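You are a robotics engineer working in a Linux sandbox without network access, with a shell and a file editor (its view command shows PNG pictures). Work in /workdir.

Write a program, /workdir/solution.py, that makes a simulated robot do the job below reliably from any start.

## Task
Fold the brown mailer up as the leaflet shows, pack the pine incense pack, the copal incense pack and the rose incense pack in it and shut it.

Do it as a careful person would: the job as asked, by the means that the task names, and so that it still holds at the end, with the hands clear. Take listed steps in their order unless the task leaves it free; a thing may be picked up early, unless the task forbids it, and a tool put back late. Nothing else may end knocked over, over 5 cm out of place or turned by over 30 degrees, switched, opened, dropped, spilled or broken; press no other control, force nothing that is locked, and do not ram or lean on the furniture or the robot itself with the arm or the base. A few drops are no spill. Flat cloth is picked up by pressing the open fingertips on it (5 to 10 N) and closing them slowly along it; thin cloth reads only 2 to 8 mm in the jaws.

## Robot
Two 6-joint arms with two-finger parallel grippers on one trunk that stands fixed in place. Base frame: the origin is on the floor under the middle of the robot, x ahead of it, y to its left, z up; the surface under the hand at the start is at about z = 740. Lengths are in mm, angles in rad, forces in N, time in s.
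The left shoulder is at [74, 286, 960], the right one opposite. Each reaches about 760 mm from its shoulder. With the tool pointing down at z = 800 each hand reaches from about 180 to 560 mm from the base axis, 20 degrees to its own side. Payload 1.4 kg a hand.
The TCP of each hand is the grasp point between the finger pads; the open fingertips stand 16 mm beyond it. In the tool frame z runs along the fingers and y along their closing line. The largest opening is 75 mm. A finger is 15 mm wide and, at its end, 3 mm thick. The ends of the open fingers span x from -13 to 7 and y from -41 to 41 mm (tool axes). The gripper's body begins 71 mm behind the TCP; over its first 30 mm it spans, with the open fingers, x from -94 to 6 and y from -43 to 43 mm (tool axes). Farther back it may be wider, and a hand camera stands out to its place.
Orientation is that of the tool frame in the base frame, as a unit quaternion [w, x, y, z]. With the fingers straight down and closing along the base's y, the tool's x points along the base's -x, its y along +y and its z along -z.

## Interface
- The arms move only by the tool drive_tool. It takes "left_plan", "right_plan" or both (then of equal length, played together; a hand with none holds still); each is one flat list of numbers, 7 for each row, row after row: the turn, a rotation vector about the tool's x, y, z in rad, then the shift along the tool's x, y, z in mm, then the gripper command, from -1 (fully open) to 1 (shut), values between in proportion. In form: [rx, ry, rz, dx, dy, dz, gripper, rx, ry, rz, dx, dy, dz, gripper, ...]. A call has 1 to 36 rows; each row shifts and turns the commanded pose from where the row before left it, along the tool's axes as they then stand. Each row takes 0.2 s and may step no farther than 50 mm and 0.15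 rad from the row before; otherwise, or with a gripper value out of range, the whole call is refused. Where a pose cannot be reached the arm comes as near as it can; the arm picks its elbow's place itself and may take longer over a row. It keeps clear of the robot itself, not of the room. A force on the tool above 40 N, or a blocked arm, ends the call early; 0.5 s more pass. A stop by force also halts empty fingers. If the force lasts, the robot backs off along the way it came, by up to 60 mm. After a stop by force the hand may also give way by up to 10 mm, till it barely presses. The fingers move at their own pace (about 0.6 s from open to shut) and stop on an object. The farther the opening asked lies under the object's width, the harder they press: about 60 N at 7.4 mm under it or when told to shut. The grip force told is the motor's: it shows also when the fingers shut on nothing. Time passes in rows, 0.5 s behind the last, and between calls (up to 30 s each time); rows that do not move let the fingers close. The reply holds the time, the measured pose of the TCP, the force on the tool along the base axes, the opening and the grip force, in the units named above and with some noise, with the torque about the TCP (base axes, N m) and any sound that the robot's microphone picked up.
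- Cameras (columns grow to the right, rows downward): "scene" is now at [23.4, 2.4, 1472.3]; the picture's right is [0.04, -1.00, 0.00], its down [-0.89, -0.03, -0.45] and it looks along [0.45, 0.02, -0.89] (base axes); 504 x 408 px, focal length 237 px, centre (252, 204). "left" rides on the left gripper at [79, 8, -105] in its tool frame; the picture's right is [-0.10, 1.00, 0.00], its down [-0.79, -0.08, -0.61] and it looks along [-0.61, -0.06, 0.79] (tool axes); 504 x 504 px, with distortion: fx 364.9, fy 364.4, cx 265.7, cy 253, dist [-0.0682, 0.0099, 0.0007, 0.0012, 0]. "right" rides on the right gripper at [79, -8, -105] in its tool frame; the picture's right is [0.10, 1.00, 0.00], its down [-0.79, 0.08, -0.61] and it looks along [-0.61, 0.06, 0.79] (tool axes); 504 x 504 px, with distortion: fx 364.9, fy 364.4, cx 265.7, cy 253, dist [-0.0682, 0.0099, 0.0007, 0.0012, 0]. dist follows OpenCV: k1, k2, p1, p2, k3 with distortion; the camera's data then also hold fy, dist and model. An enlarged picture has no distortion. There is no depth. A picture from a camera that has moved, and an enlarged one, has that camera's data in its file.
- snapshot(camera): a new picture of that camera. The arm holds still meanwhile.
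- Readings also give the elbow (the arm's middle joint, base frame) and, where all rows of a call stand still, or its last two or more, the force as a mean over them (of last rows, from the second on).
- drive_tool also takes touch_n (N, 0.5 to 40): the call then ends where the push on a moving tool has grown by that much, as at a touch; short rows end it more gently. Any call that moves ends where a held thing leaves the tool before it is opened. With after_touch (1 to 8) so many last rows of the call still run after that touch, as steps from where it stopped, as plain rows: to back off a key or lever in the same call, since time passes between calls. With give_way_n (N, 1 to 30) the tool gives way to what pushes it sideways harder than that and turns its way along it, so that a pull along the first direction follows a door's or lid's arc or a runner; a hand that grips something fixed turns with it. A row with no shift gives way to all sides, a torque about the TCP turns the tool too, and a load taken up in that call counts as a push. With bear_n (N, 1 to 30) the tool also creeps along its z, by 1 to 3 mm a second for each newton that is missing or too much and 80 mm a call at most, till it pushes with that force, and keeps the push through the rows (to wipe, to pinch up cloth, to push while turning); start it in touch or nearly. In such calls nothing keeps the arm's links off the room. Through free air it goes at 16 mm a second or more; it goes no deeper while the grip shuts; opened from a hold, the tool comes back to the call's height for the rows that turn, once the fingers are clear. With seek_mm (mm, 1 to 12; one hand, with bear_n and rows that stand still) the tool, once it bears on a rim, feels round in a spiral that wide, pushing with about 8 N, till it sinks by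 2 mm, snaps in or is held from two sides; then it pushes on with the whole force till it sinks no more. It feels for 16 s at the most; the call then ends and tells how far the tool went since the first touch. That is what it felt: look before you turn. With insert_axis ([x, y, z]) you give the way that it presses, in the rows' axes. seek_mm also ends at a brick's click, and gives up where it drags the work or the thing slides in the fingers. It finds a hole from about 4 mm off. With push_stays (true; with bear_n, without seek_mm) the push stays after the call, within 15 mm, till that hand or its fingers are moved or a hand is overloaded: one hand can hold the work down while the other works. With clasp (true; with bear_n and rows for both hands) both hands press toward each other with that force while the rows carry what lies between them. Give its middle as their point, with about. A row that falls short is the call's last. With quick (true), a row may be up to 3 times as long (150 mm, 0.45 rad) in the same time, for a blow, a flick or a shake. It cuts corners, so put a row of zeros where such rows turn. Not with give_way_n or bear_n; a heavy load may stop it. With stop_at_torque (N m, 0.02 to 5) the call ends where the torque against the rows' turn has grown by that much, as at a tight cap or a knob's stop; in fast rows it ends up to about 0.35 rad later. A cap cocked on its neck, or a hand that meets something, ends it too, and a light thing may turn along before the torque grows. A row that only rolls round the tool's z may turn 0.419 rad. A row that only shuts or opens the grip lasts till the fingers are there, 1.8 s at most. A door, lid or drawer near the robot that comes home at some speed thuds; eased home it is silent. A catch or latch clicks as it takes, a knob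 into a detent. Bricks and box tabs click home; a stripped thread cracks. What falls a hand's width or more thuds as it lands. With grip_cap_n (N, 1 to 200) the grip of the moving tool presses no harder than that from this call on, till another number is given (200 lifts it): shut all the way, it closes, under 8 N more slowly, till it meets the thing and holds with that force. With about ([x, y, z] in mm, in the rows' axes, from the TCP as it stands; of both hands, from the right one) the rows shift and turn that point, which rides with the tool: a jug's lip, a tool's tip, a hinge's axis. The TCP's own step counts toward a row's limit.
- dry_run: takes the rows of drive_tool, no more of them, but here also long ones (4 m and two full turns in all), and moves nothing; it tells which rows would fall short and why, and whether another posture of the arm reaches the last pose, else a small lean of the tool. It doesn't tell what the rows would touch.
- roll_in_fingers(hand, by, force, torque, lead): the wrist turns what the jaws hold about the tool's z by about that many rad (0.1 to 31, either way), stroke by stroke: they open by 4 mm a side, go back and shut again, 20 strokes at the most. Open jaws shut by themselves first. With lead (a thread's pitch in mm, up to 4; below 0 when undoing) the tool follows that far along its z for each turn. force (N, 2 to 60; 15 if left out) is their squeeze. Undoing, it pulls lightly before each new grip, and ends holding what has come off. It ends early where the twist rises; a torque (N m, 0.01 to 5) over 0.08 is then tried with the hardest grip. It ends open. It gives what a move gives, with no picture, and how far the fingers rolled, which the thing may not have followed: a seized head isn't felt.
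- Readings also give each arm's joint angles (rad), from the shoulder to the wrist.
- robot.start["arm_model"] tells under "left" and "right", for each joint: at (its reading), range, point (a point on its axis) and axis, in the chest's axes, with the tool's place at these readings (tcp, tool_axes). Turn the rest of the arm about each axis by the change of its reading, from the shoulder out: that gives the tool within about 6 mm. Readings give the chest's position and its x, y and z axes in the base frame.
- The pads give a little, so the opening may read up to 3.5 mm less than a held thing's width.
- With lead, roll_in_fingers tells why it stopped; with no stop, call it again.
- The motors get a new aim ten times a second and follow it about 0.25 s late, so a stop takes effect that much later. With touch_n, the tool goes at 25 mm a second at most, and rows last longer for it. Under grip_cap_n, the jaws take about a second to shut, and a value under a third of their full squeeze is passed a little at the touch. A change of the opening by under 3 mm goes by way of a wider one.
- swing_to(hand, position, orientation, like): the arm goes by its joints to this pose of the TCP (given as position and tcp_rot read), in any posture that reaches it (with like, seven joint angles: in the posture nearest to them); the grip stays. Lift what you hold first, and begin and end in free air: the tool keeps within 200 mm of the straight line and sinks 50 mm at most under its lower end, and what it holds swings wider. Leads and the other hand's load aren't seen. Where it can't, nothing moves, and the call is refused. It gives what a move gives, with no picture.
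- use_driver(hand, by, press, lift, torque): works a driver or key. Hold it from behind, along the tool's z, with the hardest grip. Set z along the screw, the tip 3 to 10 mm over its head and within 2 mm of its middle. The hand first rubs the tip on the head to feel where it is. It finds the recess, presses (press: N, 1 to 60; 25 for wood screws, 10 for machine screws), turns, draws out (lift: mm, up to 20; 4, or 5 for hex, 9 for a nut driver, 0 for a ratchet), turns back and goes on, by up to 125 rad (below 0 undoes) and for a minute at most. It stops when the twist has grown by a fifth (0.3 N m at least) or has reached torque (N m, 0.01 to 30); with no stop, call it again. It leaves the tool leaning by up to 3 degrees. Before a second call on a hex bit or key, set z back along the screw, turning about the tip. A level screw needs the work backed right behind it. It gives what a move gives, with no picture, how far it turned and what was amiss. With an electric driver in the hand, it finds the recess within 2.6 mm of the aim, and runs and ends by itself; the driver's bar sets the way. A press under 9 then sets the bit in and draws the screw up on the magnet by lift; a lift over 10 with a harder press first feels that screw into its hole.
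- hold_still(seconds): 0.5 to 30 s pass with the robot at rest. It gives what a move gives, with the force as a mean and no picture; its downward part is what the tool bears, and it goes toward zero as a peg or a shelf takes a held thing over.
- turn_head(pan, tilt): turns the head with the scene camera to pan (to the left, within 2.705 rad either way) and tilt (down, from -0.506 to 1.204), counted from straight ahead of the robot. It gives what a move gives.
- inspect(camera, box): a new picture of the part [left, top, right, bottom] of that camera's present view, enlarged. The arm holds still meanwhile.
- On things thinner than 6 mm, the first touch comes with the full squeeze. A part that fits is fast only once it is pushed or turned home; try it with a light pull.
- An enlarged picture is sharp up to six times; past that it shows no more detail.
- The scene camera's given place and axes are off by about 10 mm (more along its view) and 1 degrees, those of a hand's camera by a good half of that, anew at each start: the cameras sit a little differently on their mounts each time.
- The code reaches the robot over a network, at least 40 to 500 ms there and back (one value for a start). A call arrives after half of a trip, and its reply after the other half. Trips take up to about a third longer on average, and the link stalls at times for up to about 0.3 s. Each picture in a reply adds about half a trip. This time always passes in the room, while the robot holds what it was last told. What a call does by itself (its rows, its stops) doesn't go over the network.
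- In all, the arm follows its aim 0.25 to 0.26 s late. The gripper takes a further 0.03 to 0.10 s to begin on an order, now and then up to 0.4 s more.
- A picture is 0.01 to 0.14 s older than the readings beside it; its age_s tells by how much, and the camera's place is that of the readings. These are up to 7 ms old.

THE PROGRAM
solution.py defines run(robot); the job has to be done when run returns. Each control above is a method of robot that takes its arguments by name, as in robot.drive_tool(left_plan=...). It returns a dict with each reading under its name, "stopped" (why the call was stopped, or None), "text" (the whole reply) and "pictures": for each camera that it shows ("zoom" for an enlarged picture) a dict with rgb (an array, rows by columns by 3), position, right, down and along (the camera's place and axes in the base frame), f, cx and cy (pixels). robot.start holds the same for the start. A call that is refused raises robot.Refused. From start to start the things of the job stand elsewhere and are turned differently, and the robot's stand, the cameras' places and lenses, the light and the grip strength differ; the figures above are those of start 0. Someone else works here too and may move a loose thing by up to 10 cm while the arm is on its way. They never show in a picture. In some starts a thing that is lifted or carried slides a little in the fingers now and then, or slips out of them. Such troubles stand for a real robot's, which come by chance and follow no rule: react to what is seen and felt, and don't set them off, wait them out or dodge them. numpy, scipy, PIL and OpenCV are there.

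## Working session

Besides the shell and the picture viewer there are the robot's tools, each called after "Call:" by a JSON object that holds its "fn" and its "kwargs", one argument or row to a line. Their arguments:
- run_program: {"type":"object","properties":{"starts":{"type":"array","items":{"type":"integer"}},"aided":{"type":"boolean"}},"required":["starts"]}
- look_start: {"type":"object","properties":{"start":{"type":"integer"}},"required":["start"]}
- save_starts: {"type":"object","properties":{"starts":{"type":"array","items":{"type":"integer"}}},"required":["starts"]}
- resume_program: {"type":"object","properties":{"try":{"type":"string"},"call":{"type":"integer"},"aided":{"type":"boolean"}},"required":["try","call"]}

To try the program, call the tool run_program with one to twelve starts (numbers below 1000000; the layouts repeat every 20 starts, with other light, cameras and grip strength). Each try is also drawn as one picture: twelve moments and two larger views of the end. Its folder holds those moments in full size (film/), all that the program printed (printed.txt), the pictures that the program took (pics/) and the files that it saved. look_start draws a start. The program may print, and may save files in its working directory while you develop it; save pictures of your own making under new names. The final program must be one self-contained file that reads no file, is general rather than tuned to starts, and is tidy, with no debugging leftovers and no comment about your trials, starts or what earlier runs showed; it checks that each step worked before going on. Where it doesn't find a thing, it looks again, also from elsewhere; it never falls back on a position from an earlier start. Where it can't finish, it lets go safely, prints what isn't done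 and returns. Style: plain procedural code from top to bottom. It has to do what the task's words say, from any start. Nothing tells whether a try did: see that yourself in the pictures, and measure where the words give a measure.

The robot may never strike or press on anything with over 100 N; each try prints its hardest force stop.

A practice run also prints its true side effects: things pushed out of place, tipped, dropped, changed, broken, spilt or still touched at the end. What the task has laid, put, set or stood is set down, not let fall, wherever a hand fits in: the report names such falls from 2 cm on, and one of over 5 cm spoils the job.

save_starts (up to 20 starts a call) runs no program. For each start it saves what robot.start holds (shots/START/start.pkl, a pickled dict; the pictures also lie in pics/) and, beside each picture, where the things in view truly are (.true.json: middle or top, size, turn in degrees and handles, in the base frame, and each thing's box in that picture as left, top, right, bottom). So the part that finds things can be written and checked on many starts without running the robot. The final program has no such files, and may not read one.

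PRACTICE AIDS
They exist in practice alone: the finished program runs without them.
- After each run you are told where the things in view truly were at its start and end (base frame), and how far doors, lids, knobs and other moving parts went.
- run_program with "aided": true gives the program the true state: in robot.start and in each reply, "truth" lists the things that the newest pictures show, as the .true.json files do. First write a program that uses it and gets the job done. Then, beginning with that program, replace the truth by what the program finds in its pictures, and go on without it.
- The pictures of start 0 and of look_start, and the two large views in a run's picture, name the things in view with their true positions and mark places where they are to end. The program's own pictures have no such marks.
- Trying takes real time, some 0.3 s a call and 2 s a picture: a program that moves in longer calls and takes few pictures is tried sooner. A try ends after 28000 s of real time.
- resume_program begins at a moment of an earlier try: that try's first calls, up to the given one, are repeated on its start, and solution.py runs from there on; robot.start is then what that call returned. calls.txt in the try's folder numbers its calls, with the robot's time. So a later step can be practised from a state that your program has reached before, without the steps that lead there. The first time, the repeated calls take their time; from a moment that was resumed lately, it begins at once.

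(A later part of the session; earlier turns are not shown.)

```bash
cd /workdir && cp -r src src_074 && cat src/a_math.py src/b_see.py src/d_cal.py
```

```text
"""Fold a roll-end mailer with two arms, pack three incense packs in it and shut it."""
import re

import cv2
import numpy as np
from scipy.ndimage import map_coordinates
from scipy.optimize import least_squares
from scipy.spatial.transform import Rotation

# ---------------------------------------------------------------- geometry (mm, degrees)

TABLE = 740.0
SIDE = {"left": 1, "right": -1}
OTHER = {"left": "right", "right": "left"}
DOWN = np.diag([-1.0, 1.0, -1.0])
TIP = np.array([0.0, 0.0, 16.0])


def vec(*x):
    return np.array(x, float)


def unit(v):
    v = np.asarray(v, float)
    return v / np.linalg.norm(v, axis=-1, keepdims=True)


def rot(w):
    return cv2.Rodrigues(np.asarray(w, float))[0]


def rotvec(R):
    return Rotation.from_matrix(R).as_rotvec()


def turn(axis, degrees):
    return rot(unit(axis) * np.radians(degrees))


def rx(degrees):
    return turn((1, 0, 0), degrees)


def ry(degrees):
    return turn((0, 1, 0), degrees)


def rz(degrees):
    return turn((0, 0, 1), degrees)


def cos(degrees):
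    return np.cos(np.radians(degrees))


def sin(degrees):
    return np.sin(np.radians(degrees))


def frame(z, x):
    """Tool axes with the fingers along z and the camera side towards x."""
    z = unit(z)
    x = unit(np.asarray(x, float) - z * (z @ x))
    return np.c_[x, np.cross(z, x), z]


# ---------------------------------------------------------------- arm kinematics

JOINT_POINT = np.array([[0, 0, 0], [20, 0, 0], [20, 0, 264], [-40, 0, 509], [-79.5, 0, 583], [-40, 0, 583]])
JOINT_AXIS = np.array([[0, 0, 1], [0, 1, 0], [0, 1, 0], [0, 1, 0], [1, 0, 0], [0, 0, 1]], float)
JOINT_LOW = vec(-2.58, -1.535, 0.035, -1.535, -1.535, -2.059)
JOINT_HIGH = vec(2.58, 2.059, 3.054, 1.535, 1.535, 2.059)
LINK_MASS = ((1, (20, 0, 132), 1.5), (2, (-35, 0, 385), 1.0), (3, (-60, 0, 560), 0.5),
             (4, (-45, 0, 590), 0.4), (5, (-40, 0, 660), 0.7))
WRIST_TO_TCP = vec(44, 0, 166.25)


def shoulder(hand):
    return vec(60, 300 * SIDE[hand], 960)


def joints_for(hand, p, R):
    """Joint angles (zero: arm straight up) for a TCP pose; beyond reach, the stretched arm."""
    w = p - R @ WRIST_TO_TCP - shoulder(hand)
    swing = np.arctan2(w[1], w[0])
    local = rot((0, 0, -swing)) @ R
    yaw = -np.arcsin(np.clip(local[1, 2], -1, 1))
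    pitch = (np.arctan2(local[0, 2], local[2, 2]) + 0.5) % (2 * np.pi) - 0.5
    rest = (rot((0, pitch, 0)) @ rot((yaw, 0, 0))).T @ local
    x = np.hypot(w[0], w[1]) - 20 - 74 * np.sin(pitch)
    z = w[2] - 74 * np.cos(pitch)
    upper, fore = 264, np.hypot(60, 245)
    bend = np.arccos(np.clip((x * x + z * z - upper ** 2 - fore ** 2) / (2 * upper * fore), -1, 1))
    lift = np.arctan2(x, z) - np.arctan2(fore * np.sin(bend), upper + fore * np.cos(bend))
    elbow = bend + np.arctan2(60, 245)
    return vec(swing, lift, elbow, pitch - lift - elbow, yaw, np.arctan2(rest[1, 0], rest[0, 0]))


def reach_margin(hand, p, R):
    """How far (rad) the nearest joint is from its end; the stretched elbow counts as an end."""
    q = joints_for(hand, p, R)
    return min((q - JOINT_LOW).min(), (JOINT_HIGH - q).min(), q[2] - 0.45)


# Balls (centre in tool axes from the fingertips, radius) that stand for the hand behind its fingers.
HAND_BALLS = np.array([(x, y, -102, 17) for x in (-8, -80) for y in (-30, 30)]
                      + [(85, 0, -129, 22), (-44, 0, -150, 32), (-44, 0, -185, 45)], float)


def room_margin(tip, R):
    """How far the hand is from the table and from the robot's own plate, which overhangs the table."""
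    x, _, z = (tip + HAND_BALLS[:, :3] @ R.T).T
    return (np.minimum(np.maximum(x - 162, z - 852), z - TABLE) - HAND_BALLS[:, 3]).min()


def links_at(hand, q):
    R, t, links = np.eye(3), shoulder(hand), []
    for point, axis, angle in zip(JOINT_POINT, JOINT_AXIS, q):
        step = rot(axis * angle)
        t = t + R @ (point - step @ point)
        R = R @ step
        links.append((R, t))
    return links


def tool_at(hand, q):
    R, t = links_at(hand, q)[-1]
    return t + R @ (JOINT_POINT[5] + WRIST_TO_TCP), R


def weight_torques(hand, q):
    links = links_at(hand, q)
    points = np.array([t + R @ p for (R, t), p in zip(links, JOINT_POINT)])
    axes = np.array([R @ a for (R, _), a in zip(links, JOINT_AXIS)])
    torque = np.zeros(6)
    for k, centre, mass in LINK_MASS:
        arm = links[k][1] + links[k][0] @ centre - points[:k + 1]
        torque[:k + 1] += 9.81e-3 * mass * (arm[:, 0] * axes[:k + 1, 1] - arm[:, 1] * axes[:k + 1, 0])
    return torque


# ---------------------------------------------------------------- pictures

def view_of(picture):
    """A picture as a camera (place p, axes R, lens) with its brightness and colour maps."""
    rgb = picture["rgb"].astype(np.float32)
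    soft = np.log(cv2.GaussianBlur(rgb, (0, 0), 1.2) + 4)
    red, warm = soft[..., 0] - soft[..., 1], soft[..., 0] - soft[..., 2]
    brown = (warm > np.percentile(warm, 88)) & (soft[..., 0] > 3.5)
    return {"p": np.array(picture["position"], float),
            "R": np.c_[picture["right"], picture["down"], picture["along"]],
            "f": vec(picture["f"], picture.get("fy", picture["f"])),
            "c": vec(picture["cx"], picture["cy"]) - 0.5,
            "dist": picture.get("dist", np.zeros(5)),
            "rgb": picture["rgb"],
            "light": np.log(cv2.GaussianBlur(rgb[..., 0], (0, 0), 0.6) + 25),
            "red": red - np.median(red[brown]),
            "warm": warm - np.median(warm[brown])}


def project(view, points):
    d = (points - view["p"]) @ view["R"]
    depth = np.maximum(d[..., 2], 1.0)
    x, y = np.clip(d[..., 0] / depth, -1.5, 1.5), np.clip(d[..., 1] / depth, -1.5, 1.5)
    k1, k2, p1, p2 = view["dist"][:4]
    r = x * x + y * y
    k = 1 + k1 * r + k2 * r * r
    bent = np.stack([x * k + 2 * p1 * x * y + p2 * (r + 2 * x * x),
                     y * k + p1 * (r + 2 * y * y) + 2 * p2 * x * y], -1)
    return bent * view["f"] + view["c"]


def rays(view, pixels):
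    lens = np.array([[view["f"][0], 0, view["c"][0]], [0, view["f"][1], view["c"][1]], [0, 0, 1]])
    flat = cv2.undistortPoints(np.asarray(pixels, float).reshape(-1, 1, 2), lens, np.asarray(view["dist"], float))[:, 0]
    return np.c_[flat, np.ones(len(flat))] @ view["R"].T


def on_plane(view, pixels, z):
    d = rays(view, pixels)
    return view["p"] + d * ((z - view["p"][2]) / d[:, 2:])


def sample(image, pixels, outside=np.nan):
    return map_coordinates(image, [pixels[..., 1], pixels[..., 0]], order=1, cval=outside)


def shifted(view, x):
    """The view with its camera turned by x[:3] and moved by x[3:]."""
    return dict(view, R=rot(x[:3]) @ view["R"], p=view["p"] + x[3:6])


def card_map(view):
    """+1 where a pixel is card brown, -1 where it is table green, 0 elsewhere."""
    card = (view["red"] > -0.12) & (view["warm"] > -0.2)
    return card.astype(np.float32) - (view["red"] < -0.29)


# ---------------------------------------------------------------- the mailer
# Box axes: x from the front wall to the lid, y to the left, z up, origin under the floor's middle.
# A panel is (parent, a point of its crease, its direction away from the crease, its outline), all as laid flat.

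CARD = 3.0


def mailer_panels():
    def whole(half):
        return half + [(x, -y) for x, y in half[::-1]]

    panels = {
        "floor": (None, (0, 0), (1, 0), whole([(-47.5, 113.3), (47.5, 113.3)])),
        "front": ("floor", (-47.5, 0), (-1, 0), whole([(-107.5, 2), (-118.5, 11), (-118.5, 110), (-47.5, 110)])),
        "back": ("floor", (47.5, 0), (1, 0), whole([(47.5, 110), (118.7, 110)])),
        "lid": ("back", (118.7, 0), (1, 0), whole([(118.7, 102), (210.6, 102)])),
        "tuck": ("lid", (210.6, 0), (1, 0), whole([(210.6, 97.5), (255, 97), (265, 94.3), (272.5, 87), (275.5, 77)]))}
    ear = [(51.5, 110), (51.5, 149.5), (55, 153), (101.5, 153), (116, 128), (116.5, 110)]
    wing = [(121.5, 102), (121.5, 110), (124.5, 117), (132.5, 133.5), (144.5, 149.5), (160, 164), (182, 164), (203.5, 102)]
    for side, s in SIDE.items():
        for name, parent, crease, outline in (
                ("front ear", "front", 110, [(-x, y) for x, y in ear[::-1]]),
                ("back ear", "back", 110, ear),
                ("wing", "lid", 102, wing),
                ("outer", "floor", 113.3, [(-49, 113.3), (-49, 184.4), (49, 184.4), (49, 113.3)]),
                ("top", side + " outer", 184.4, [(-49, 184.4), (-49, 191.1), (49, 191.1), (49, 184.4)]),
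                ("inner", side + " top", 191.1, [(-44.8, 191.1), (-42, 260), (42, 260), (44.8, 191.1)])):
            panels[side + " " + name] = (parent, (0, s * crease), (0, s), [(x, s * y) for x, y in outline[::s]])
    return panels


PANELS = mailer_panels()
FLAT = dict.fromkeys(PANELS, 0.0)


def placings(folds):
    """For each panel, the turn and shift that take it from its flat place to where the folds (degrees) put it."""
    placed = {"floor": (np.eye(3), np.zeros(3))}
    for name, (parent, crease, outward, _) in PANELS.items():
        if parent:
            R, t = placed[parent]
            step, crease = rot(np.radians(folds[name]) * vec(outward[1], -outward[0], 0)), vec(*crease, CARD / 2)
            placed[name] = R @ step, t + R @ (crease - step @ crease)
    return placed


def placing(folds, name):
    return placings(folds)[name]


def on_panel(folds, name, flat_points):
    R, t = placing(folds, name)
    return np.asarray(flat_points, float) @ R.T + t


def panel_directions(folds, name):
    """A panel's direction away from its crease, and the way that it moves as it is folded further."""
    R, _ = placing(folds, name)
    return R @ (*PANELS[name][2], 0), R[:, 2]


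HALF_OUTLINE = np.array([
    (-118.5, 11), (-118.5, 110), (-116.5, 110), (-116, 128), (-101.5, 153), (-55, 153), (-51.5, 149.5),
    (-49, 155), (-49, 184.4), (-44.8, 184.4), (-42, 260), (42, 260), (44.8, 184.4), (49, 184.4), (49, 155),
    (51.5, 149.5), (55, 153), (101.5, 153), (116, 128), (116.5, 110), (121.5, 110), (124.5, 117),
    (132.5, 133.5), (144.5, 149.5), (160, 164), (182, 164), (203.5, 102), (210.6, 102), (210.6, 97.5),
    (255, 97), (265, 94.3), (272.5, 87), (275.5, 77), (275.5, 0)])


def outline_points(step=5.0):
    """Points on the top edge of the flat blank, and their outward normals."""
    points, normals = [], []
    for a, b in zip(HALF_OUTLINE[:-1], HALF_OUTLINE[1:]):
        length = np.linalg.norm(b - a)
        tx, ty = (b - a) / length
        for s in np.arange(3, length - 2.9, step) if length > 9 else ():
            x, y = a + vec(tx, ty) * s
            if y < 259 or abs(x) > 13:
                points += [(x, y, CARD), (x, -y, CARD)]
                normals += [(-ty, tx, 0), (-ty, -tx, 0)]
    return np.array(points), np.array(normals)


def in_room(box, points):
    """Box coordinates to the room's, for a box at (x, y, turn)."""
    return np.asarray(points, float) @ rz(box[2]).T + (box[0], box[1], TABLE)


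def in_box(box, points):
    return (np.asarray(points, float) - (box[0], box[1], TABLE)) @ rz(box[2])


def outline_edges(view, box, reach):
    """Where the blank's outline meets the table in the picture: points, pixels and normals."""
    local, outward = outline_points()
    points, outward = in_room(box, local), outward @ rz(box[2]).T
    at = project(view, points)
    along = unit(project(view, points + np.cross((0, 0, 1), outward)) - at + 1e-9)
    across = project(view, points + outward) - at
    across = unit(across - along * (across * along).sum(1, keepdims=True) + 1e-9)
    steps = np.arange(-reach - 5, reach + 5.1, 0.5)
    line = at[:, None] + across[:, None] * steps[None, :, None]
    light, kind = np.exp(sample(view["light"], line)), sample(card_map(view), line, 0)
    drop = np.nan_to_num(light[:, 9:-11] - light[:, 11:-9])
    fits = np.where((kind[:, 3:-17] > 0.5) & (kind[:, 20:] < -0.5), drop, 0)
    rows, best = np.arange(len(at)), fits.argmax(1)
    found = (fits[rows, best] > 6) & (best > 0) & (best < drop.shape[1] - 1)
    best = np.clip(best, 1, drop.shape[1] - 2)
    a, b, c = drop[rows, best - 1], drop[rows, best], drop[rows, best + 1]
    offset = steps[10:-10][best] + 0.5 * np.clip(0.5 * (a - c) / np.minimum(a - 2 * b + c, -1e-6), -1, 1)
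    return local[found], (at + across * offset[:, None])[found], across[found]


def edge_misses(view, box, edges):
    local, pixels, across = edges
    return ((project(view, in_room(box, local)) - pixels) * across).sum(1)


def outline_score(view, kinds, box, margin=7):
    local, outward = outline_points(12)
    inner, outer = in_room(box, local - margin * outward), in_room(box, local + margin * outward)
    return (sample(kinds, project(view, inner), 0) - sample(kinds, project(view, outer), 0)).mean() / 2


def search_blank(view):
    """Rough place of the flat blank in a view from above, and how well it matches."""
    xs, ys = np.arange(0, 900, 4.0), np.arange(-600, 600, 4.0)
    grid = np.stack(np.broadcast_arrays(xs[None], ys[:, None], TABLE), -1)
    kinds = sample(card_map(view), project(view, grid), 0).astype(np.float32)
    whole = np.r_[HALF_OUTLINE, HALF_OUTLINE[::-1] * (1, -1)]
    best = (-1, None)
    for degrees in range(-50, 51, 2):
        shape = np.zeros((161, 161), np.uint8)
        cv2.fillPoly(shape, [np.round(whole @ rz(degrees)[:2, :2].T / 4 + 80).astype(np.int32)], 1)
        rim = cv2.dilate(shape, np.ones((9, 9), np.uint8)) - shape
        core = shape - cv2.erode(shape, np.ones((9, 9), np.uint8))
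        match = cv2.filter2D(kinds, -1, (core / core.sum() - rim / rim.sum()).astype(np.float32) / 2,
                             borderType=cv2.BORDER_CONSTANT)
        row, column = np.unravel_index(match.argmax(), match.shape)
        if match[row, column] > best[0]:
            best = (match[row, column], vec(xs[column], ys[row], degrees))
    return best


def fit_blank(view, box, reaches=(12, 6, 3)):
    """Place of the flat blank seen by a camera whose pose is known, and the number of matching points."""
    for reach in reaches:
        edges = outline_edges(view, box, reach)
        if len(edges[0]) < 20:
            return box, 0
        box = least_squares(lambda b: edge_misses(view, b, edges), box, loss="cauchy", f_scale=reach / 5).x
    return box, int((abs(edge_misses(view, box, edges)) < 1).sum())


def fit_camera(view, box, rough):
    """Edges of the blank in a view whose camera pose is uncertain; None if they don't match."""
    x = np.zeros(6)
    if rough:
        local, outward = outline_points(10)
        pair = in_room(box, np.stack([local - 6 * outward, local + 6 * outward]))
        kinds, best = card_map(view), -np.inf
        moves = np.stack(np.meshgrid(*[np.arange(-72, 73, 4.0)] * 2), -1).reshape(-1, 1, 1, 2)
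        for roll in np.radians(np.arange(-10, 11, 2.5)):
            seen = sample(kinds, project(shifted(view, np.r_[view["R"][:, 2] * roll, 0, 0, 0]), pair) + moves, 0)
            score = (seen[:, 0] - seen[:, 1]).sum(1)
            if score.max() > best:
                best, (du, dv) = score.max(), moves[score.argmax(), 0, 0] / view["f"]
                x[:3] = view["R"] @ (0.9 * dv, -0.9 * du, roll)
    for reach in (16, 10, 5, 3, 3):
        edges = outline_edges(shifted(view, x), box, reach)
        if len(edges[0]) < 40:
            return None
        x = least_squares(lambda x: np.r_[edge_misses(shifted(view, x), box, edges), x[:3] * 3 * reach, x[3:] * reach / 60],
                          x, loss="cauchy", f_scale=reach / 6, x_scale=[0.01] * 3 + [3] * 3).x
    close = abs(edge_misses(shifted(view, x), box, edges)) < 1
    return (x, tuple(part[close] for part in edges)) if close.sum() >= 40 and close.mean() > 0.7 else None

# ---------------------------------------------------------------- finding the blank, calibrating on it

def find_blank(rig):
    """The flat blank's place; the head camera's own pose is corrected on it."""
    _, box = search_blank(view_of(rig["robot"].snapshot(camera="scene")["pictures"]["scene"]))
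    rig["scene"] = np.zeros(6)
    wide = look_down(rig, in_room(box, (70, 0, 0)), 330)
    box, _ = fit_blank(wide, box, (20, 12, 8))
    views = [wide] + [look_down(rig, in_room(box, at), 150) for at in ((0, 150, 0), (0, -150, 0), (170, 0, 0))]
    x = np.zeros(6)
    for reach in (14, 7, 3, 3):
        edges = [outline_edges(shifted(view, x), box, reach) for view in views]
        x = least_squares(lambda x: np.concatenate([edge_misses(shifted(v, x), box, e) for v, e in zip(views, edges)]),
                          x, loss="cauchy", f_scale=reach / 6, x_scale=[0.01] * 3 + [3] * 3).x
    rig["scene"] = x
    return box


def calibration_poses(hand, box, count):
    """Varied hand poses whose camera looks at the blank, in an order that is quick to go through."""
    rng, poses = np.random.default_rng(0), []
    for _ in range(20000):
        R = rot(rng.uniform(-1, 1, 3) * (0.8, 0.8, 0)) @ rz(rng.uniform(-110, 110)) @ DOWN
        tip = vec(rng.uniform(240, 470), box[1] / 2 + SIDE[hand] * rng.uniform(-120, 240), TABLE + rng.uniform(60, 130))
        camera, sight = tip + R @ (79, 0, -121), R @ unit((-0.45, 0, 0.89))
        if sight[2] > -0.65 or camera[2] < TABLE + 180 or (tip + R @ (-94, 0, -87))[0] > 540:
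            continue
        spot = in_box(box, camera + sight * (TABLE - camera[2]) / sight[2])
        if np.hypot(spot[0] - 40, spot[1]) < 130 and room_margin(tip, R) > 35 and reach_margin(hand, tip - R @ TIP, R) > 0.15:
            poses.append((tip, R, 75.0, NO_FORCE))
        if len(poses) == count:
            break
    order = [park_pose(hand)]
    while poses:
        order.append(poses.pop(int(np.argmin([rows_needed(order[-1], pose, 220) for pose in poses]))))
    return order[1:]


def calibrate(rig, hand, box):
    """Measure an arm's errors by looking at the blank from many poses."""
    sightings, cal = [], np.zeros(22)
    rig["cal"][hand] = cal
    restart_from_here(rig, hand, 75.0)
    for pose in calibration_poses(hand, box, 13):
        travel(rig, pause=1, **{hand: pose})
        read = view_of(rig["robot"].snapshot(camera=hand)["pictures"][hand])
        view = true_view(hand, cal, read)
        found = fit_camera(view, box, len(sightings) < 4)
        if found:
            sightings.append((read, *sighting(view, box, found[1], found[0])))
            if len(sightings) in (1, 2, 4, 7):
                cal, _ = fit_arm(hand, cal, sightings)
    travel(rig, **{hand: park_pose(hand)})
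    if len(sightings) < 7:
        return False
    rig["cal"][hand], misses = fit_arm(hand, cal, sightings, fingertip_pixels([s[0] for s in sightings]))
    rig["goal"][hand] = (*tip_pose(rig, hand), 75.0, NO_FORCE)
    DEBUG(hand, len(sightings), "rms %.2f" % misses.std(), np.degrees(rig["cal"][hand][:6]), misses[-4:])
    return misses.std() < 2.5


def centre_on_arms(rig):
    """Shift the room's axes so that the robot stands where it says it does."""
    shift = (rig["cal"]["left"][13:15] + rig["cal"]["right"][13:15]) / 2
    rig["box"][:2] -= shift
    rig["scene"][3:5] -= shift
    for hand in SIDE:
        rig["cal"][hand][13:15] -= shift
        restart_from_here(rig, hand, 75.0)


def survey(rig):
    """Find the blank and calibrate both arms; again if the blank has been moved meanwhile."""
    travel(rig, **{hand: park_pose(hand) for hand in SIDE})
    for _ in range(3):
        box = find_blank(rig)
        done = all(calibrate(rig, hand, box) for hand in SIDE)
        again, matches = fit_blank(look_down(rig, in_room(box, (70, 0, 0)), 330), box, (6, 3))
        DEBUG("box", box, again, matches, rig["read"]["time"])
        if done and matches > 100 and abs(again - box).max() < 1.5:
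            rig["box"] = box
            return centre_on_arms(rig)
    raise Failed("the blank could not be measured")
```

```bash
cd /workdir && cat src/c_arm.py src/j_job.py
```

```text
# ---------------------------------------------------------------- where the arms truly are
# An arm's calibration: joint offsets [0:6], sag of joints 2 to 5 [6:10], turn [10:13] and shift [13:16]
# of its foot, turn [16:19] and shift [19:22] of its camera on the mount.

CALIBRATION_SPREAD = np.r_[[0.05] * 6, 0.003, 0.004, 0.015, 0.015, 0.01, 0.01, 0.03, 20, 20, 5, [0.012] * 3, [6] * 3]
FINGER_CORNER = vec(6.0, 1.5, 15.5)


def camera_mount(hand):
    s = SIDE[hand]
    along = unit((-0.609, -0.0595 * s, 0.791))
    right = unit(np.cross((0, 0, -1), along) * (1, 1, 0))
    return vec(79, 8 * s, -105), np.c_[right, np.cross(along, right), along]


def joint_errors(hand, cal, q):
    return cal[:6] + np.r_[0, cal[6:10] * weight_torques(hand, q)[1:5], 0]


def true_pose(hand, cal, p, R):
    """The TCP's true pose for a pose as the motors read it."""
    q = joints_for(hand, p, R)
    p, R = tool_at(hand, q + joint_errors(hand, cal, q))
    foot = rot(cal[10:13])
    return foot @ (p - shoulder(hand)) + shoulder(hand) + cal[13:16], foot @ R


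def motor_pose(hand, cal, p, R):
    """The pose to command so that the TCP truly is at p, R."""
    foot = rot(cal[10:13])
    q = joints_for(hand, foot.T @ (p - shoulder(hand) - cal[13:16]) + shoulder(hand), foot.T @ R)
    return tool_at(hand, q - joint_errors(hand, cal, q - joint_errors(hand, cal, q)))


def true_mount(hand, cal):
    place, axes = camera_mount(hand)
    return place + cal[19:22], rot(cal[16:19]) @ axes


def true_view(hand, cal, view):
    """A hand camera's view with the camera where it truly is."""
    place, axes = camera_mount(hand)
    R = view["R"] @ axes.T
    R = rot(rotvec(R))
    p, R = true_pose(hand, cal, view["p"] - R @ place, R)
    place, axes = true_mount(hand, cal)
    return dict(view, p=p + R @ place, R=R @ axes)


def fingertip_pixels(views):
    """The two open fingertips, from pictures that show them before changing backgrounds."""
    bright = np.percentile([v["rgb"][..., 0] for v in views], 85, axis=0).astype(np.float32)
    fine = cv2.resize(bright, None, fx=4, fy=4, interpolation=cv2.INTER_CUBIC)
    level = (np.percentile(bright[120:260, 150:380], 70) + np.median(bright[330:400, 110:140])) / 2
    _, labels = cv2.connectedComponents((fine < level).astype(np.uint8))
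    dark = (fine < level) & (labels == np.bincount(labels[1800:][labels[1800:] > 0]).argmax())
    tips = []
    for left, right in ((90, 265), (275, 470)):
        rows, columns = np.nonzero(dark[:, 4 * left:4 * right])
        top = rows.min()
        tips.append(((columns[(rows >= top + 6) & (rows <= top + 12)].mean() + 0.5) / 4 + left - 0.5, top / 4 - 0.5))
    return np.array(tips)


def sighting(view, box, edges, x):
    """A camera pose measured on the blank, with the weights that its accuracy deserves."""
    seen = shifted(view, x)
    steps = np.diag([1e-4] * 3 + [0.03] * 3)
    base = edge_misses(seen, box, edges)
    slope = np.array([(edge_misses(shifted(seen, s), box, edges) - base) / s.max() for s in steps]).T
    spread = np.linalg.inv(slope.T @ slope / 0.6 ** 2) + np.diag([0.002] * 3 + [0.6] * 3) ** 2
    return seen["p"], seen["R"], np.linalg.cholesky(np.linalg.inv(spread)).T


def fit_arm(hand, cal, sightings, tips=None):
    """Calibration that explains the sightings [(view as read, place, axes, weights)] and the fingertips."""
    corners = np.array([FINGER_CORNER * (1, s, 1) + (0, 37.5 * s, 0) for s in (-1, 1)])

    def misses(cal):
        out = [cal / CALIBRATION_SPREAD]
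        for view, p, R, weights in sightings:
            model = true_view(hand, cal, view)
            out.append(weights @ np.r_[rotvec(model["R"] @ R.T), model["p"] - p])
        if tips is not None:
            p, R = true_mount(hand, cal)
            out.append((project(dict(sightings[0][0], p=p, R=R), corners) - tips).ravel() / 0.4)
        return np.concatenate(out)

    fit = least_squares(misses, cal, x_scale=CALIBRATION_SPREAD, loss="soft_l1", f_scale=2.5, max_nfev=15)
    return fit.x, fit.fun[22:]


# ---------------------------------------------------------------- moving
# A goal for a hand is (fingertip point, tool axes, opening, force that the tips exert), truly, in the room.

ROW_TIME = 0.2
JOINT_STIFFNESS = vec(80, 80, 80, 13, 13, 13)
NO_FORCE = np.zeros(3)


class Failed(Exception):
    """A step that could not be done."""


class Stopped(Failed):
    """A move that the robot has cut short."""


def new_rig(robot):
    rig = {"robot": robot, "read": robot.start, "head": view_of(robot.start["pictures"]["scene"]),
           "scene": np.zeros(6), "cal": {h: np.zeros(22) for h in SIDE}, "goal": {}, "aim": {}, "trim": {},
           "folds": dict(FLAT), "clicks": 0, "packs": []}
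    for hand in SIDE:
        restart_from_here(rig, hand, 75.0)
    return rig


def read_pose(rig, hand):
    w, x, y, z = rig["read"][hand + "_tcp_rot"]
    return np.array(rig["read"][hand + "_position"], float), Rotation.from_quat((x, y, z, w)).as_matrix()


def tip_pose(rig, hand):
    """Where the fingertips are now."""
    p, R = true_pose(hand, rig["cal"][hand], *read_pose(rig, hand))
    return p + R @ TIP, R


def restart_from_here(rig, hand, gap):
    rig["aim"][hand], rig["trim"][hand] = read_pose(rig, hand), np.zeros(3)
    rig["goal"][hand] = (*tip_pose(rig, hand), gap, NO_FORCE)


def command_for(rig, hand, goal):
    """The pose to command for a goal: the soft joints are led ahead by what the force bends them."""
    tip, R, _, force = goal
    p, R = motor_pose(hand, rig["cal"][hand], tip - R @ TIP, R)
    if not force.any():
        return p, R
    q = joints_for(hand, p, R)
    torque = [np.cross(p + R @ TIP - t - L @ point, force) @ L @ axis / 1000
              for (L, t), point, axis in zip(links_at(hand, q), JOINT_POINT, JOINT_AXIS)]
    return tool_at(hand, q + torque / JOINT_STIFFNESS)


def between(a, b, share):
    return (a[0] + (b[0] - a[0]) * share, a[1] @ rot(rotvec(a[1].T @ b[1]) * share),
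            a[2] + (b[2] - a[2]) * share, a[3] + (b[3] - a[3]) * share)


def rows_needed(a, b, speed):
    way = np.linalg.norm(b[0] - a[0]) + 3 * np.linalg.norm(b[3] - a[3])
    return max(1, int(np.ceil(max(way / min(speed * ROW_TIME, 42),
                                  np.linalg.norm(rotvec(a[1].T @ b[1])) / min(speed / 700, 0.135),
                                  abs(b[2] - a[2]) / min(speed * ROW_TIME * 2, 25)) - 1e-6)))


def within_reach(hand, p, R):
    """A pose that the joints allow: the fingertips stay where they are asked, the hand leans if it must."""
    q, low, high = joints_for(hand, p, R), np.maximum(JOINT_LOW, (-9, -9, 0.3, -9, -9, -9)) + 0.02, JOINT_HIGH - 0.02
    if ((q >= low) & (q <= high)).all():
        return p, R

    def misses(q):
        at, axes = tool_at(hand, q)
        return np.r_[at + axes @ TIP - p - R @ TIP, 25 * rotvec(axes @ R.T)]

    return tool_at(hand, least_squares(misses, np.clip(q, low + 1e-3, high - 1e-3), bounds=(low, high), max_nfev=20).x)


def aim_for(rig, hand, goal):
    p, R = command_for(rig, hand, goal)
    return *within_reach(hand, p + rig["trim"][hand], R), goal[2], NO_FORCE


def reachable(hand, goal, margin=0.1):
    return reach_margin(hand, goal[0] - goal[1] @ TIP, goal[1]) > margin and room_margin(*goal[:2]) > 16


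def plan_for(rig, hand, steps):
    rows = []
    for goal, (p, R, gap, _) in steps:
        p0, R0 = rig["aim"][hand]
        rows += [*rotvec(R0.T @ R), *R0.T @ (p - p0), np.clip(1 - gap / 37.5, -1, 1)]
        rig["aim"][hand], rig["goal"][hand] = (p, R), goal
    return [float(x) for x in rows]


def steps_for(rig, speed, paths):
    """Each hand's path cut into rows: the goal and the pose to command for it."""
    steps = {hand: [(rig["goal"][hand], (*rig["aim"][hand], rig["goal"][hand][2], NO_FORCE))] for hand in paths}
    for k in range(max(len(path) for path in paths.values())):
        legs = {hand: (steps[hand][-1][0], path[min(k, len(path) - 1)]) for hand, path in paths.items()}
        count = max(rows_needed(a, b, speed) for a, b in legs.values())
        for i in range(count):
            goals = {hand: between(a, b, (i + 1) / count) for hand, (a, b) in legs.items()}
            aims = {hand: (steps[hand][-1][1], aim_for(rig, hand, goal)) for hand, goal in goals.items()}
            parts = int(max(max(np.linalg.norm(b[0] - a[0]) / 49, np.linalg.norm(rotvec(a[1].T @ b[1])) / 0.148)
                            for a, b in aims.values())) + 1
            for hand, (a, b) in aims.items():
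                steps[hand] += [(goals[hand], between(a, b, (j + 1) / parts)) for j in range(parts)]
    return {hand: rows[1:] for hand, rows in steps.items()}


def drive(rig, speed=120.0, pause=0, cap=None, again=True, **paths):
    """Lead one or both hands through lists of goals, in step, at no more than speed (mm/s).

    After one stop by force, which a brisk touch can cause, the rest of the way is tried more slowly."""
    steps = {hand: rows + rows[-1:] * pause for hand, rows in steps_for(rig, speed, paths).items()}
    count = min(len(rows) for rows in steps.values())
    for first in range(0, count, 36):
        plans = {hand + "_plan": plan_for(rig, hand, rows[first:first + 36]) for hand, rows in steps.items()}
        rig["read"] = rig["robot"].drive_tool(**plans, **({"grip_cap_n": cap} if cap else {}))
        rig["clicks"] += "heard: click" in rig["read"]["text"]
        stop = rig["read"]["stopped"] or "".join(re.findall("out of reach.*", rig["read"]["text"]))
        if stop:
            row = re.search(r"row (\d+)", stop)
            done = min(first + int(row.group(1)) if row else count, count) - 1
            rest = {hand: [rig["goal"][hand]] for hand in SIDE}
            for hand, rows in steps.items():
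                rig["goal"][hand], rig["aim"][hand] = rows[done][0], rows[done][1][:2]
                rest[hand] = [goal for goal, _ in rows[done:]]
            if rig["read"]["stopped"]:
                for hand in paths if "left the tool" in stop else SIDE:
                    trim = rig["trim"][hand]
                    restart_from_here(rig, hand, rig["goal"][hand][2])
                    rig["trim"][hand] = trim
            if "left the tool" in stop:
                return drive(rig, speed, again=again, **{hand: rest[hand] for hand in paths})
            if again and "passed its limit" in stop:
                return drive(rig, speed / 2, pause, cap, False, **rest)
            raise Stopped(stop)


def grip(rig, hand, gap, cap=200):
    """Move the fingers alone, pressing no harder than cap (N); gives the opening."""
    tip, R, _, force = rig["goal"][hand]
    rig["goal"][hand] = tip, R, gap, force
    drive(rig, cap=cap, pause=1, **{hand: [rig["goal"][hand]]})
    return rig["read"][hand + "_opening"]


def travel(rig, speed=220.0, pause=0, **goals):
    """A long way through free air: the tips go straight, the wrists turn as their joints allow."""
    paths = {}
    for hand, goal in goals.items():
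        a, b = (joints_for(hand, g[0] - g[1] @ TIP, g[1]) for g in (rig["goal"][hand], goal))
        steps = [between(rig["goal"][hand], goal, share) + (share,) for share in (1 / 3, 2 / 3)]
        paths[hand] = [(p, tool_at(hand, a + (b - a) * share)[1], gap, NO_FORCE) for p, _, gap, _, share in steps] + [goal]
        rig["trim"][hand] = np.zeros(3)
    drive(rig, speed, pause, **paths)


def settle(rig, *hands):
    """In free air: take up most of what the soft joints leave between goal and reading."""
    for hand in hands:
        rig["trim"][hand] = rig["trim"][hand] + 0.6 * np.clip(rig["goal"][hand][0] - tip_pose(rig, hand)[0], -12, 12)
    drive(rig, **{hand: [rig["goal"][hand]] for hand in hands})


def look(rig, hand):
    return true_view(hand, rig["cal"][hand], view_of(rig["robot"].snapshot(camera=hand)["pictures"][hand]))


def look_down(rig, centre, half_width):
    """An enlarged view from the head of the place around a point."""
    whole = shifted(rig["head"], rig["scene"])
    x, y = project(whole, np.asarray(centre, float))
    w = half_width * whole["f"][0] / ((centre - whole["p"]) @ whole["R"][:, 2])
    w = min(w, 250)
    x, y = np.clip(x, w, 504 - w), np.clip(y, 0.81 * w, 408 - 0.81 * w)
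    reply = rig["robot"].inspect(camera="scene", box=[int(x - w), int(y - 0.81 * w), int(x + w), int(y + 0.81 * w)])
    return shifted(view_of(reply["pictures"]["zoom"]), rig["scene"])


def park_pose(hand, wider=0):
    return vec(290 - wider, (430 + wider) * SIDE[hand], 960), rz(-30 * SIDE[hand]) @ DOWN, 75.0, NO_FORCE



# ---------------------------------------------------------------- the job

def back_off(rig):
    """After a move that was cut short: open the hands a little, draw them back and up, the holding one last."""
    holder = rig.pop("hold", ("right",))[0]
    for hand in (OTHER[holder], holder):
        tip, R = tip_pose(rig, hand)
        gap = min(rig["read"][hand + "_opening"] + 18, 75.0)
        if tip[2] < TABLE + 150 or abs(in_box(rig["box"], tip)[1]) < 200:
            back = tip - 60 * R[:, 2], R, gap, NO_FORCE
            try:
                drive(rig, 100, 1, 200, **{hand: [(tip, R, gap, NO_FORCE), back, lifted(back, max(back[0][2] - TABLE, 110))]})
            except Stopped:
                pass
        restart_from_here(rig, hand, gap)


def attempt(rig, step, *args):
    """Do a step; if a move is cut short, back off. Gives what the step gives, or None."""
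    try:
        return step(rig, *args)
    except Stopped as stop:
        DEBUG("STOPPED", step.__name__, stop); ALARM(rig)
        back_off(rig)


def review(rig, *unsure):
    stand_aside(rig)
    locate(rig, *unsure)
    CHECK(rig)


def repeat(rig, what, done, unsure, step, *args):
    """Do a step and look at the mailer, until the step's purpose is seen to be met."""
    for _ in range(5):
        if done():
            return
        STAGE(rig, what)
        attempt(rig, step, *args)
        review(rig, *unsure)
    if not done():
        raise Failed(what + " didn't succeed")


def near(rig, place, within):
    return (abs(rig["box"] - place) < within).all()


def make_room(rig):
    """Lay the packs out of the blank's way; gives the y at which it is to be folded."""
    y = None
    for _ in range(7):
        view, packs = find_packs(rig, 3)
        if len(packs) < 3:
            raise Failed("not all three packs are seen")
        locate(rig)
        if y is not None and not any((oblong(place, *PACK[:2]) & working_room(rig["box"], y)[1]).any() for place in packs):
            return y
        y, moves = plan_room(rig, view, packs)
        DEBUG("   plan", y, [spot for _, _, spot in moves])
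        if not all(attempt(rig, move_pack, *move) for move in moves):
            y = None
        elif not moves:
            return y
    raise Failed("the packs could not be laid aside")


def raise_back(rig, place):
    if rig["folds"]["back"] < 12 and not near(rig, place, (22, 35, 9)):
        slide(rig, place)
    elif rig["folds"]["back"] >= 12 or lift_front(rig):
        stand_aside(rig, "left")
        lift_back(rig)


def raise_front(rig):
    if rig["folds"]["front"] > 7 or lift_front(rig):
        stand_aside(rig)
        hold_down(rig, "left", (4, 6), leaning("left", 19, 25, 88), 23)
        if rig["folds"]["front"] < 35:
            push_front(rig, "right", 90)
        push_front(rig, "right", 113)
        let_go(rig)


def straighten(rig, place):
    take_front(rig, "right", -35)
    carry(rig, rig["box"] * (1, 1, 0), place)
    leave_front(rig)


def fold_side(rig, side):
    """The other hand holds the floor down while this one turns the ears in and rolls the side wall over them."""
    ears = [side + " back ear", side + " front ear"]
    hold_down(rig, *{"left": ("right", (15, -20), leaning("right", 29, 98, 108)), "right": ("left", (0, 25), leaning("left", 28, 95, 95))}[side])
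    for _ in range(3):
        for ear in ears:
            if rig["folds"][ear] < 42:
                push_ear(rig, side, ear.split()[1], 105)
        stand_aside(rig, side)
        locate(rig, *ears, "front"); CHECK(rig)
        if min(rig["folds"][ear] for ear in ears) >= 42:
            locked = roll_side(rig, side)
            let_go(rig)
            return locked
    let_go(rig)


def fold_walls(rig):
    y = make_room(rig)
    folds, aslant, straight = rig["folds"], vec(ASLANT[0], y, ASLANT[1]), vec(STRAIGHT, y, 0)
    repeat(rig, "sliding the blank into reach", lambda: near(rig, aslant, (12, 20, 5)), (), slide, aslant)
    repeat(rig, "raising the back wall", lambda: folds["back"] > 48, ("front", "back"), raise_back, aslant)
    repeat(rig, "raising the front wall", lambda: folds["front"] > 48, ("front", "back"), raise_front)
    repeat(rig, "turning the blank straight", lambda: near(rig, straight, (9, 20, 5)), ("front", "back"), straighten, straight)
    for side in ("right", "left"):
        repeat(rig, "raising the %s side" % side, lambda: folds[side + " inner"] > 10, (), lift_strip, side)
    for side in SIDE:
        STAGE(rig, "folding the %s side" % side)
        if not attempt(rig, fold_side, side):
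            raise Failed("the %s side wall didn't lock" % side)
        review(rig, "front", "back")


def square_walls(rig):
    if rig["box"][2] < 40 or rig["folds"]["back"] < 62:
        square_front(rig)
        carry(rig, vec(350, 0, 50))
        prop_lid(rig)
        leave_front(rig)
    take_front(rig, "right")
    carry(rig, TURNED)
    square_back(rig)
    leave_front(rig)


def turn_back(rig):
    """The left hand takes the tray by its front wall, from over the lid if need be, and turns the wall towards the robot."""
    if rig["box"][2] > 30:
        travel(rig, left=over_lid(rig, 150, 28.0))
        drive(rig, 220, left=[over_lid(rig, -25, 28.0)])
    take_front(rig, "left")
    carry(rig, PACKING)
    leave_front(rig)


def square_tray(rig):
    repeat(rig, "squaring the walls", lambda: rig["folds"]["back"] > 82, (), square_walls)
    repeat(rig, "turning the tray back", lambda: near(rig, PACKING, (14, 20, 7)), (), turn_back)


def pack_all(rig):
    packed = 0
    for _ in range(9):
        STAGE(rig, "pack %d" % packed)
        view, packs = find_packs(rig, 3 - packed)
        locate(rig); CHECK(rig)
        if len(packs) < 3 - packed:
            packed = max(packed, packs_in_tray(rig))
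        if len(packs) < 3 - packed:
            raise Failed("a pack isn't seen")
        if packed < 3:
            place = next_pack(view, packs)
            hand = hand_for(rig, place)
            lean = lean_for(hand, place)
            if lean is None:
                raise Failed("a pack lies out of reach")
            if attempt(rig, pick_pack, hand, place, lean) and attempt(rig, put_pack, hand, place, lean, packed):
                packed += 1
        if packed == 3:
            return
    raise Failed("a pack could not be put in")


def bend_wing(rig, side):
    hold_front(rig, OTHER[side])
    fold_wing(rig, side)
    let_go(rig, gap=24.0)


def shut_lid(rig):
    folds = rig["folds"]
    review(rig)
    repeat(rig, "turning the tray back", lambda: near(rig, PACKING, (20, 25, 9)), (), turn_back)
    STAGE(rig, "tops")
    for side in ("right", "left"):
        attempt(rig, press_side, side)
    review(rig)
    for side in ("right", "left"):
        repeat(rig, "folding the %s wing" % side, lambda: folds[side + " wing"] > 83, (side + " wing",), bend_wing, side)
    repeat(rig, "folding the tuck flap", lambda: folds["tuck"] > 35, ("tuck",), fold_tuck)
    repeat(rig, "lowering the lid", lambda: folds["lid"] > 60, (), lower_lid)
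    STAGE(rig, "front")
    attempt(rig, press_front)
    review(rig)


JOB = (("measuring the blank", survey), ("folding the walls", fold_walls), ("squaring the tray", square_tray),
       ("packing the incense", pack_all), ("shutting the lid", shut_lid))


def run(robot):
    rig = new_rig(robot)
    for k, (_, stage) in enumerate(JOB):
        try:
            stage(rig)
        except (Failed, robot.Refused) as trouble:
            DEBUG("FAILED", trouble, WHERE(trouble))
            print("Stopped:", trouble)
            print("Not done:", ", ".join(what for what, _ in JOB[k:]))
            back_off(rig)
            return
    print("The mailer is folded, packed and shut.")
```

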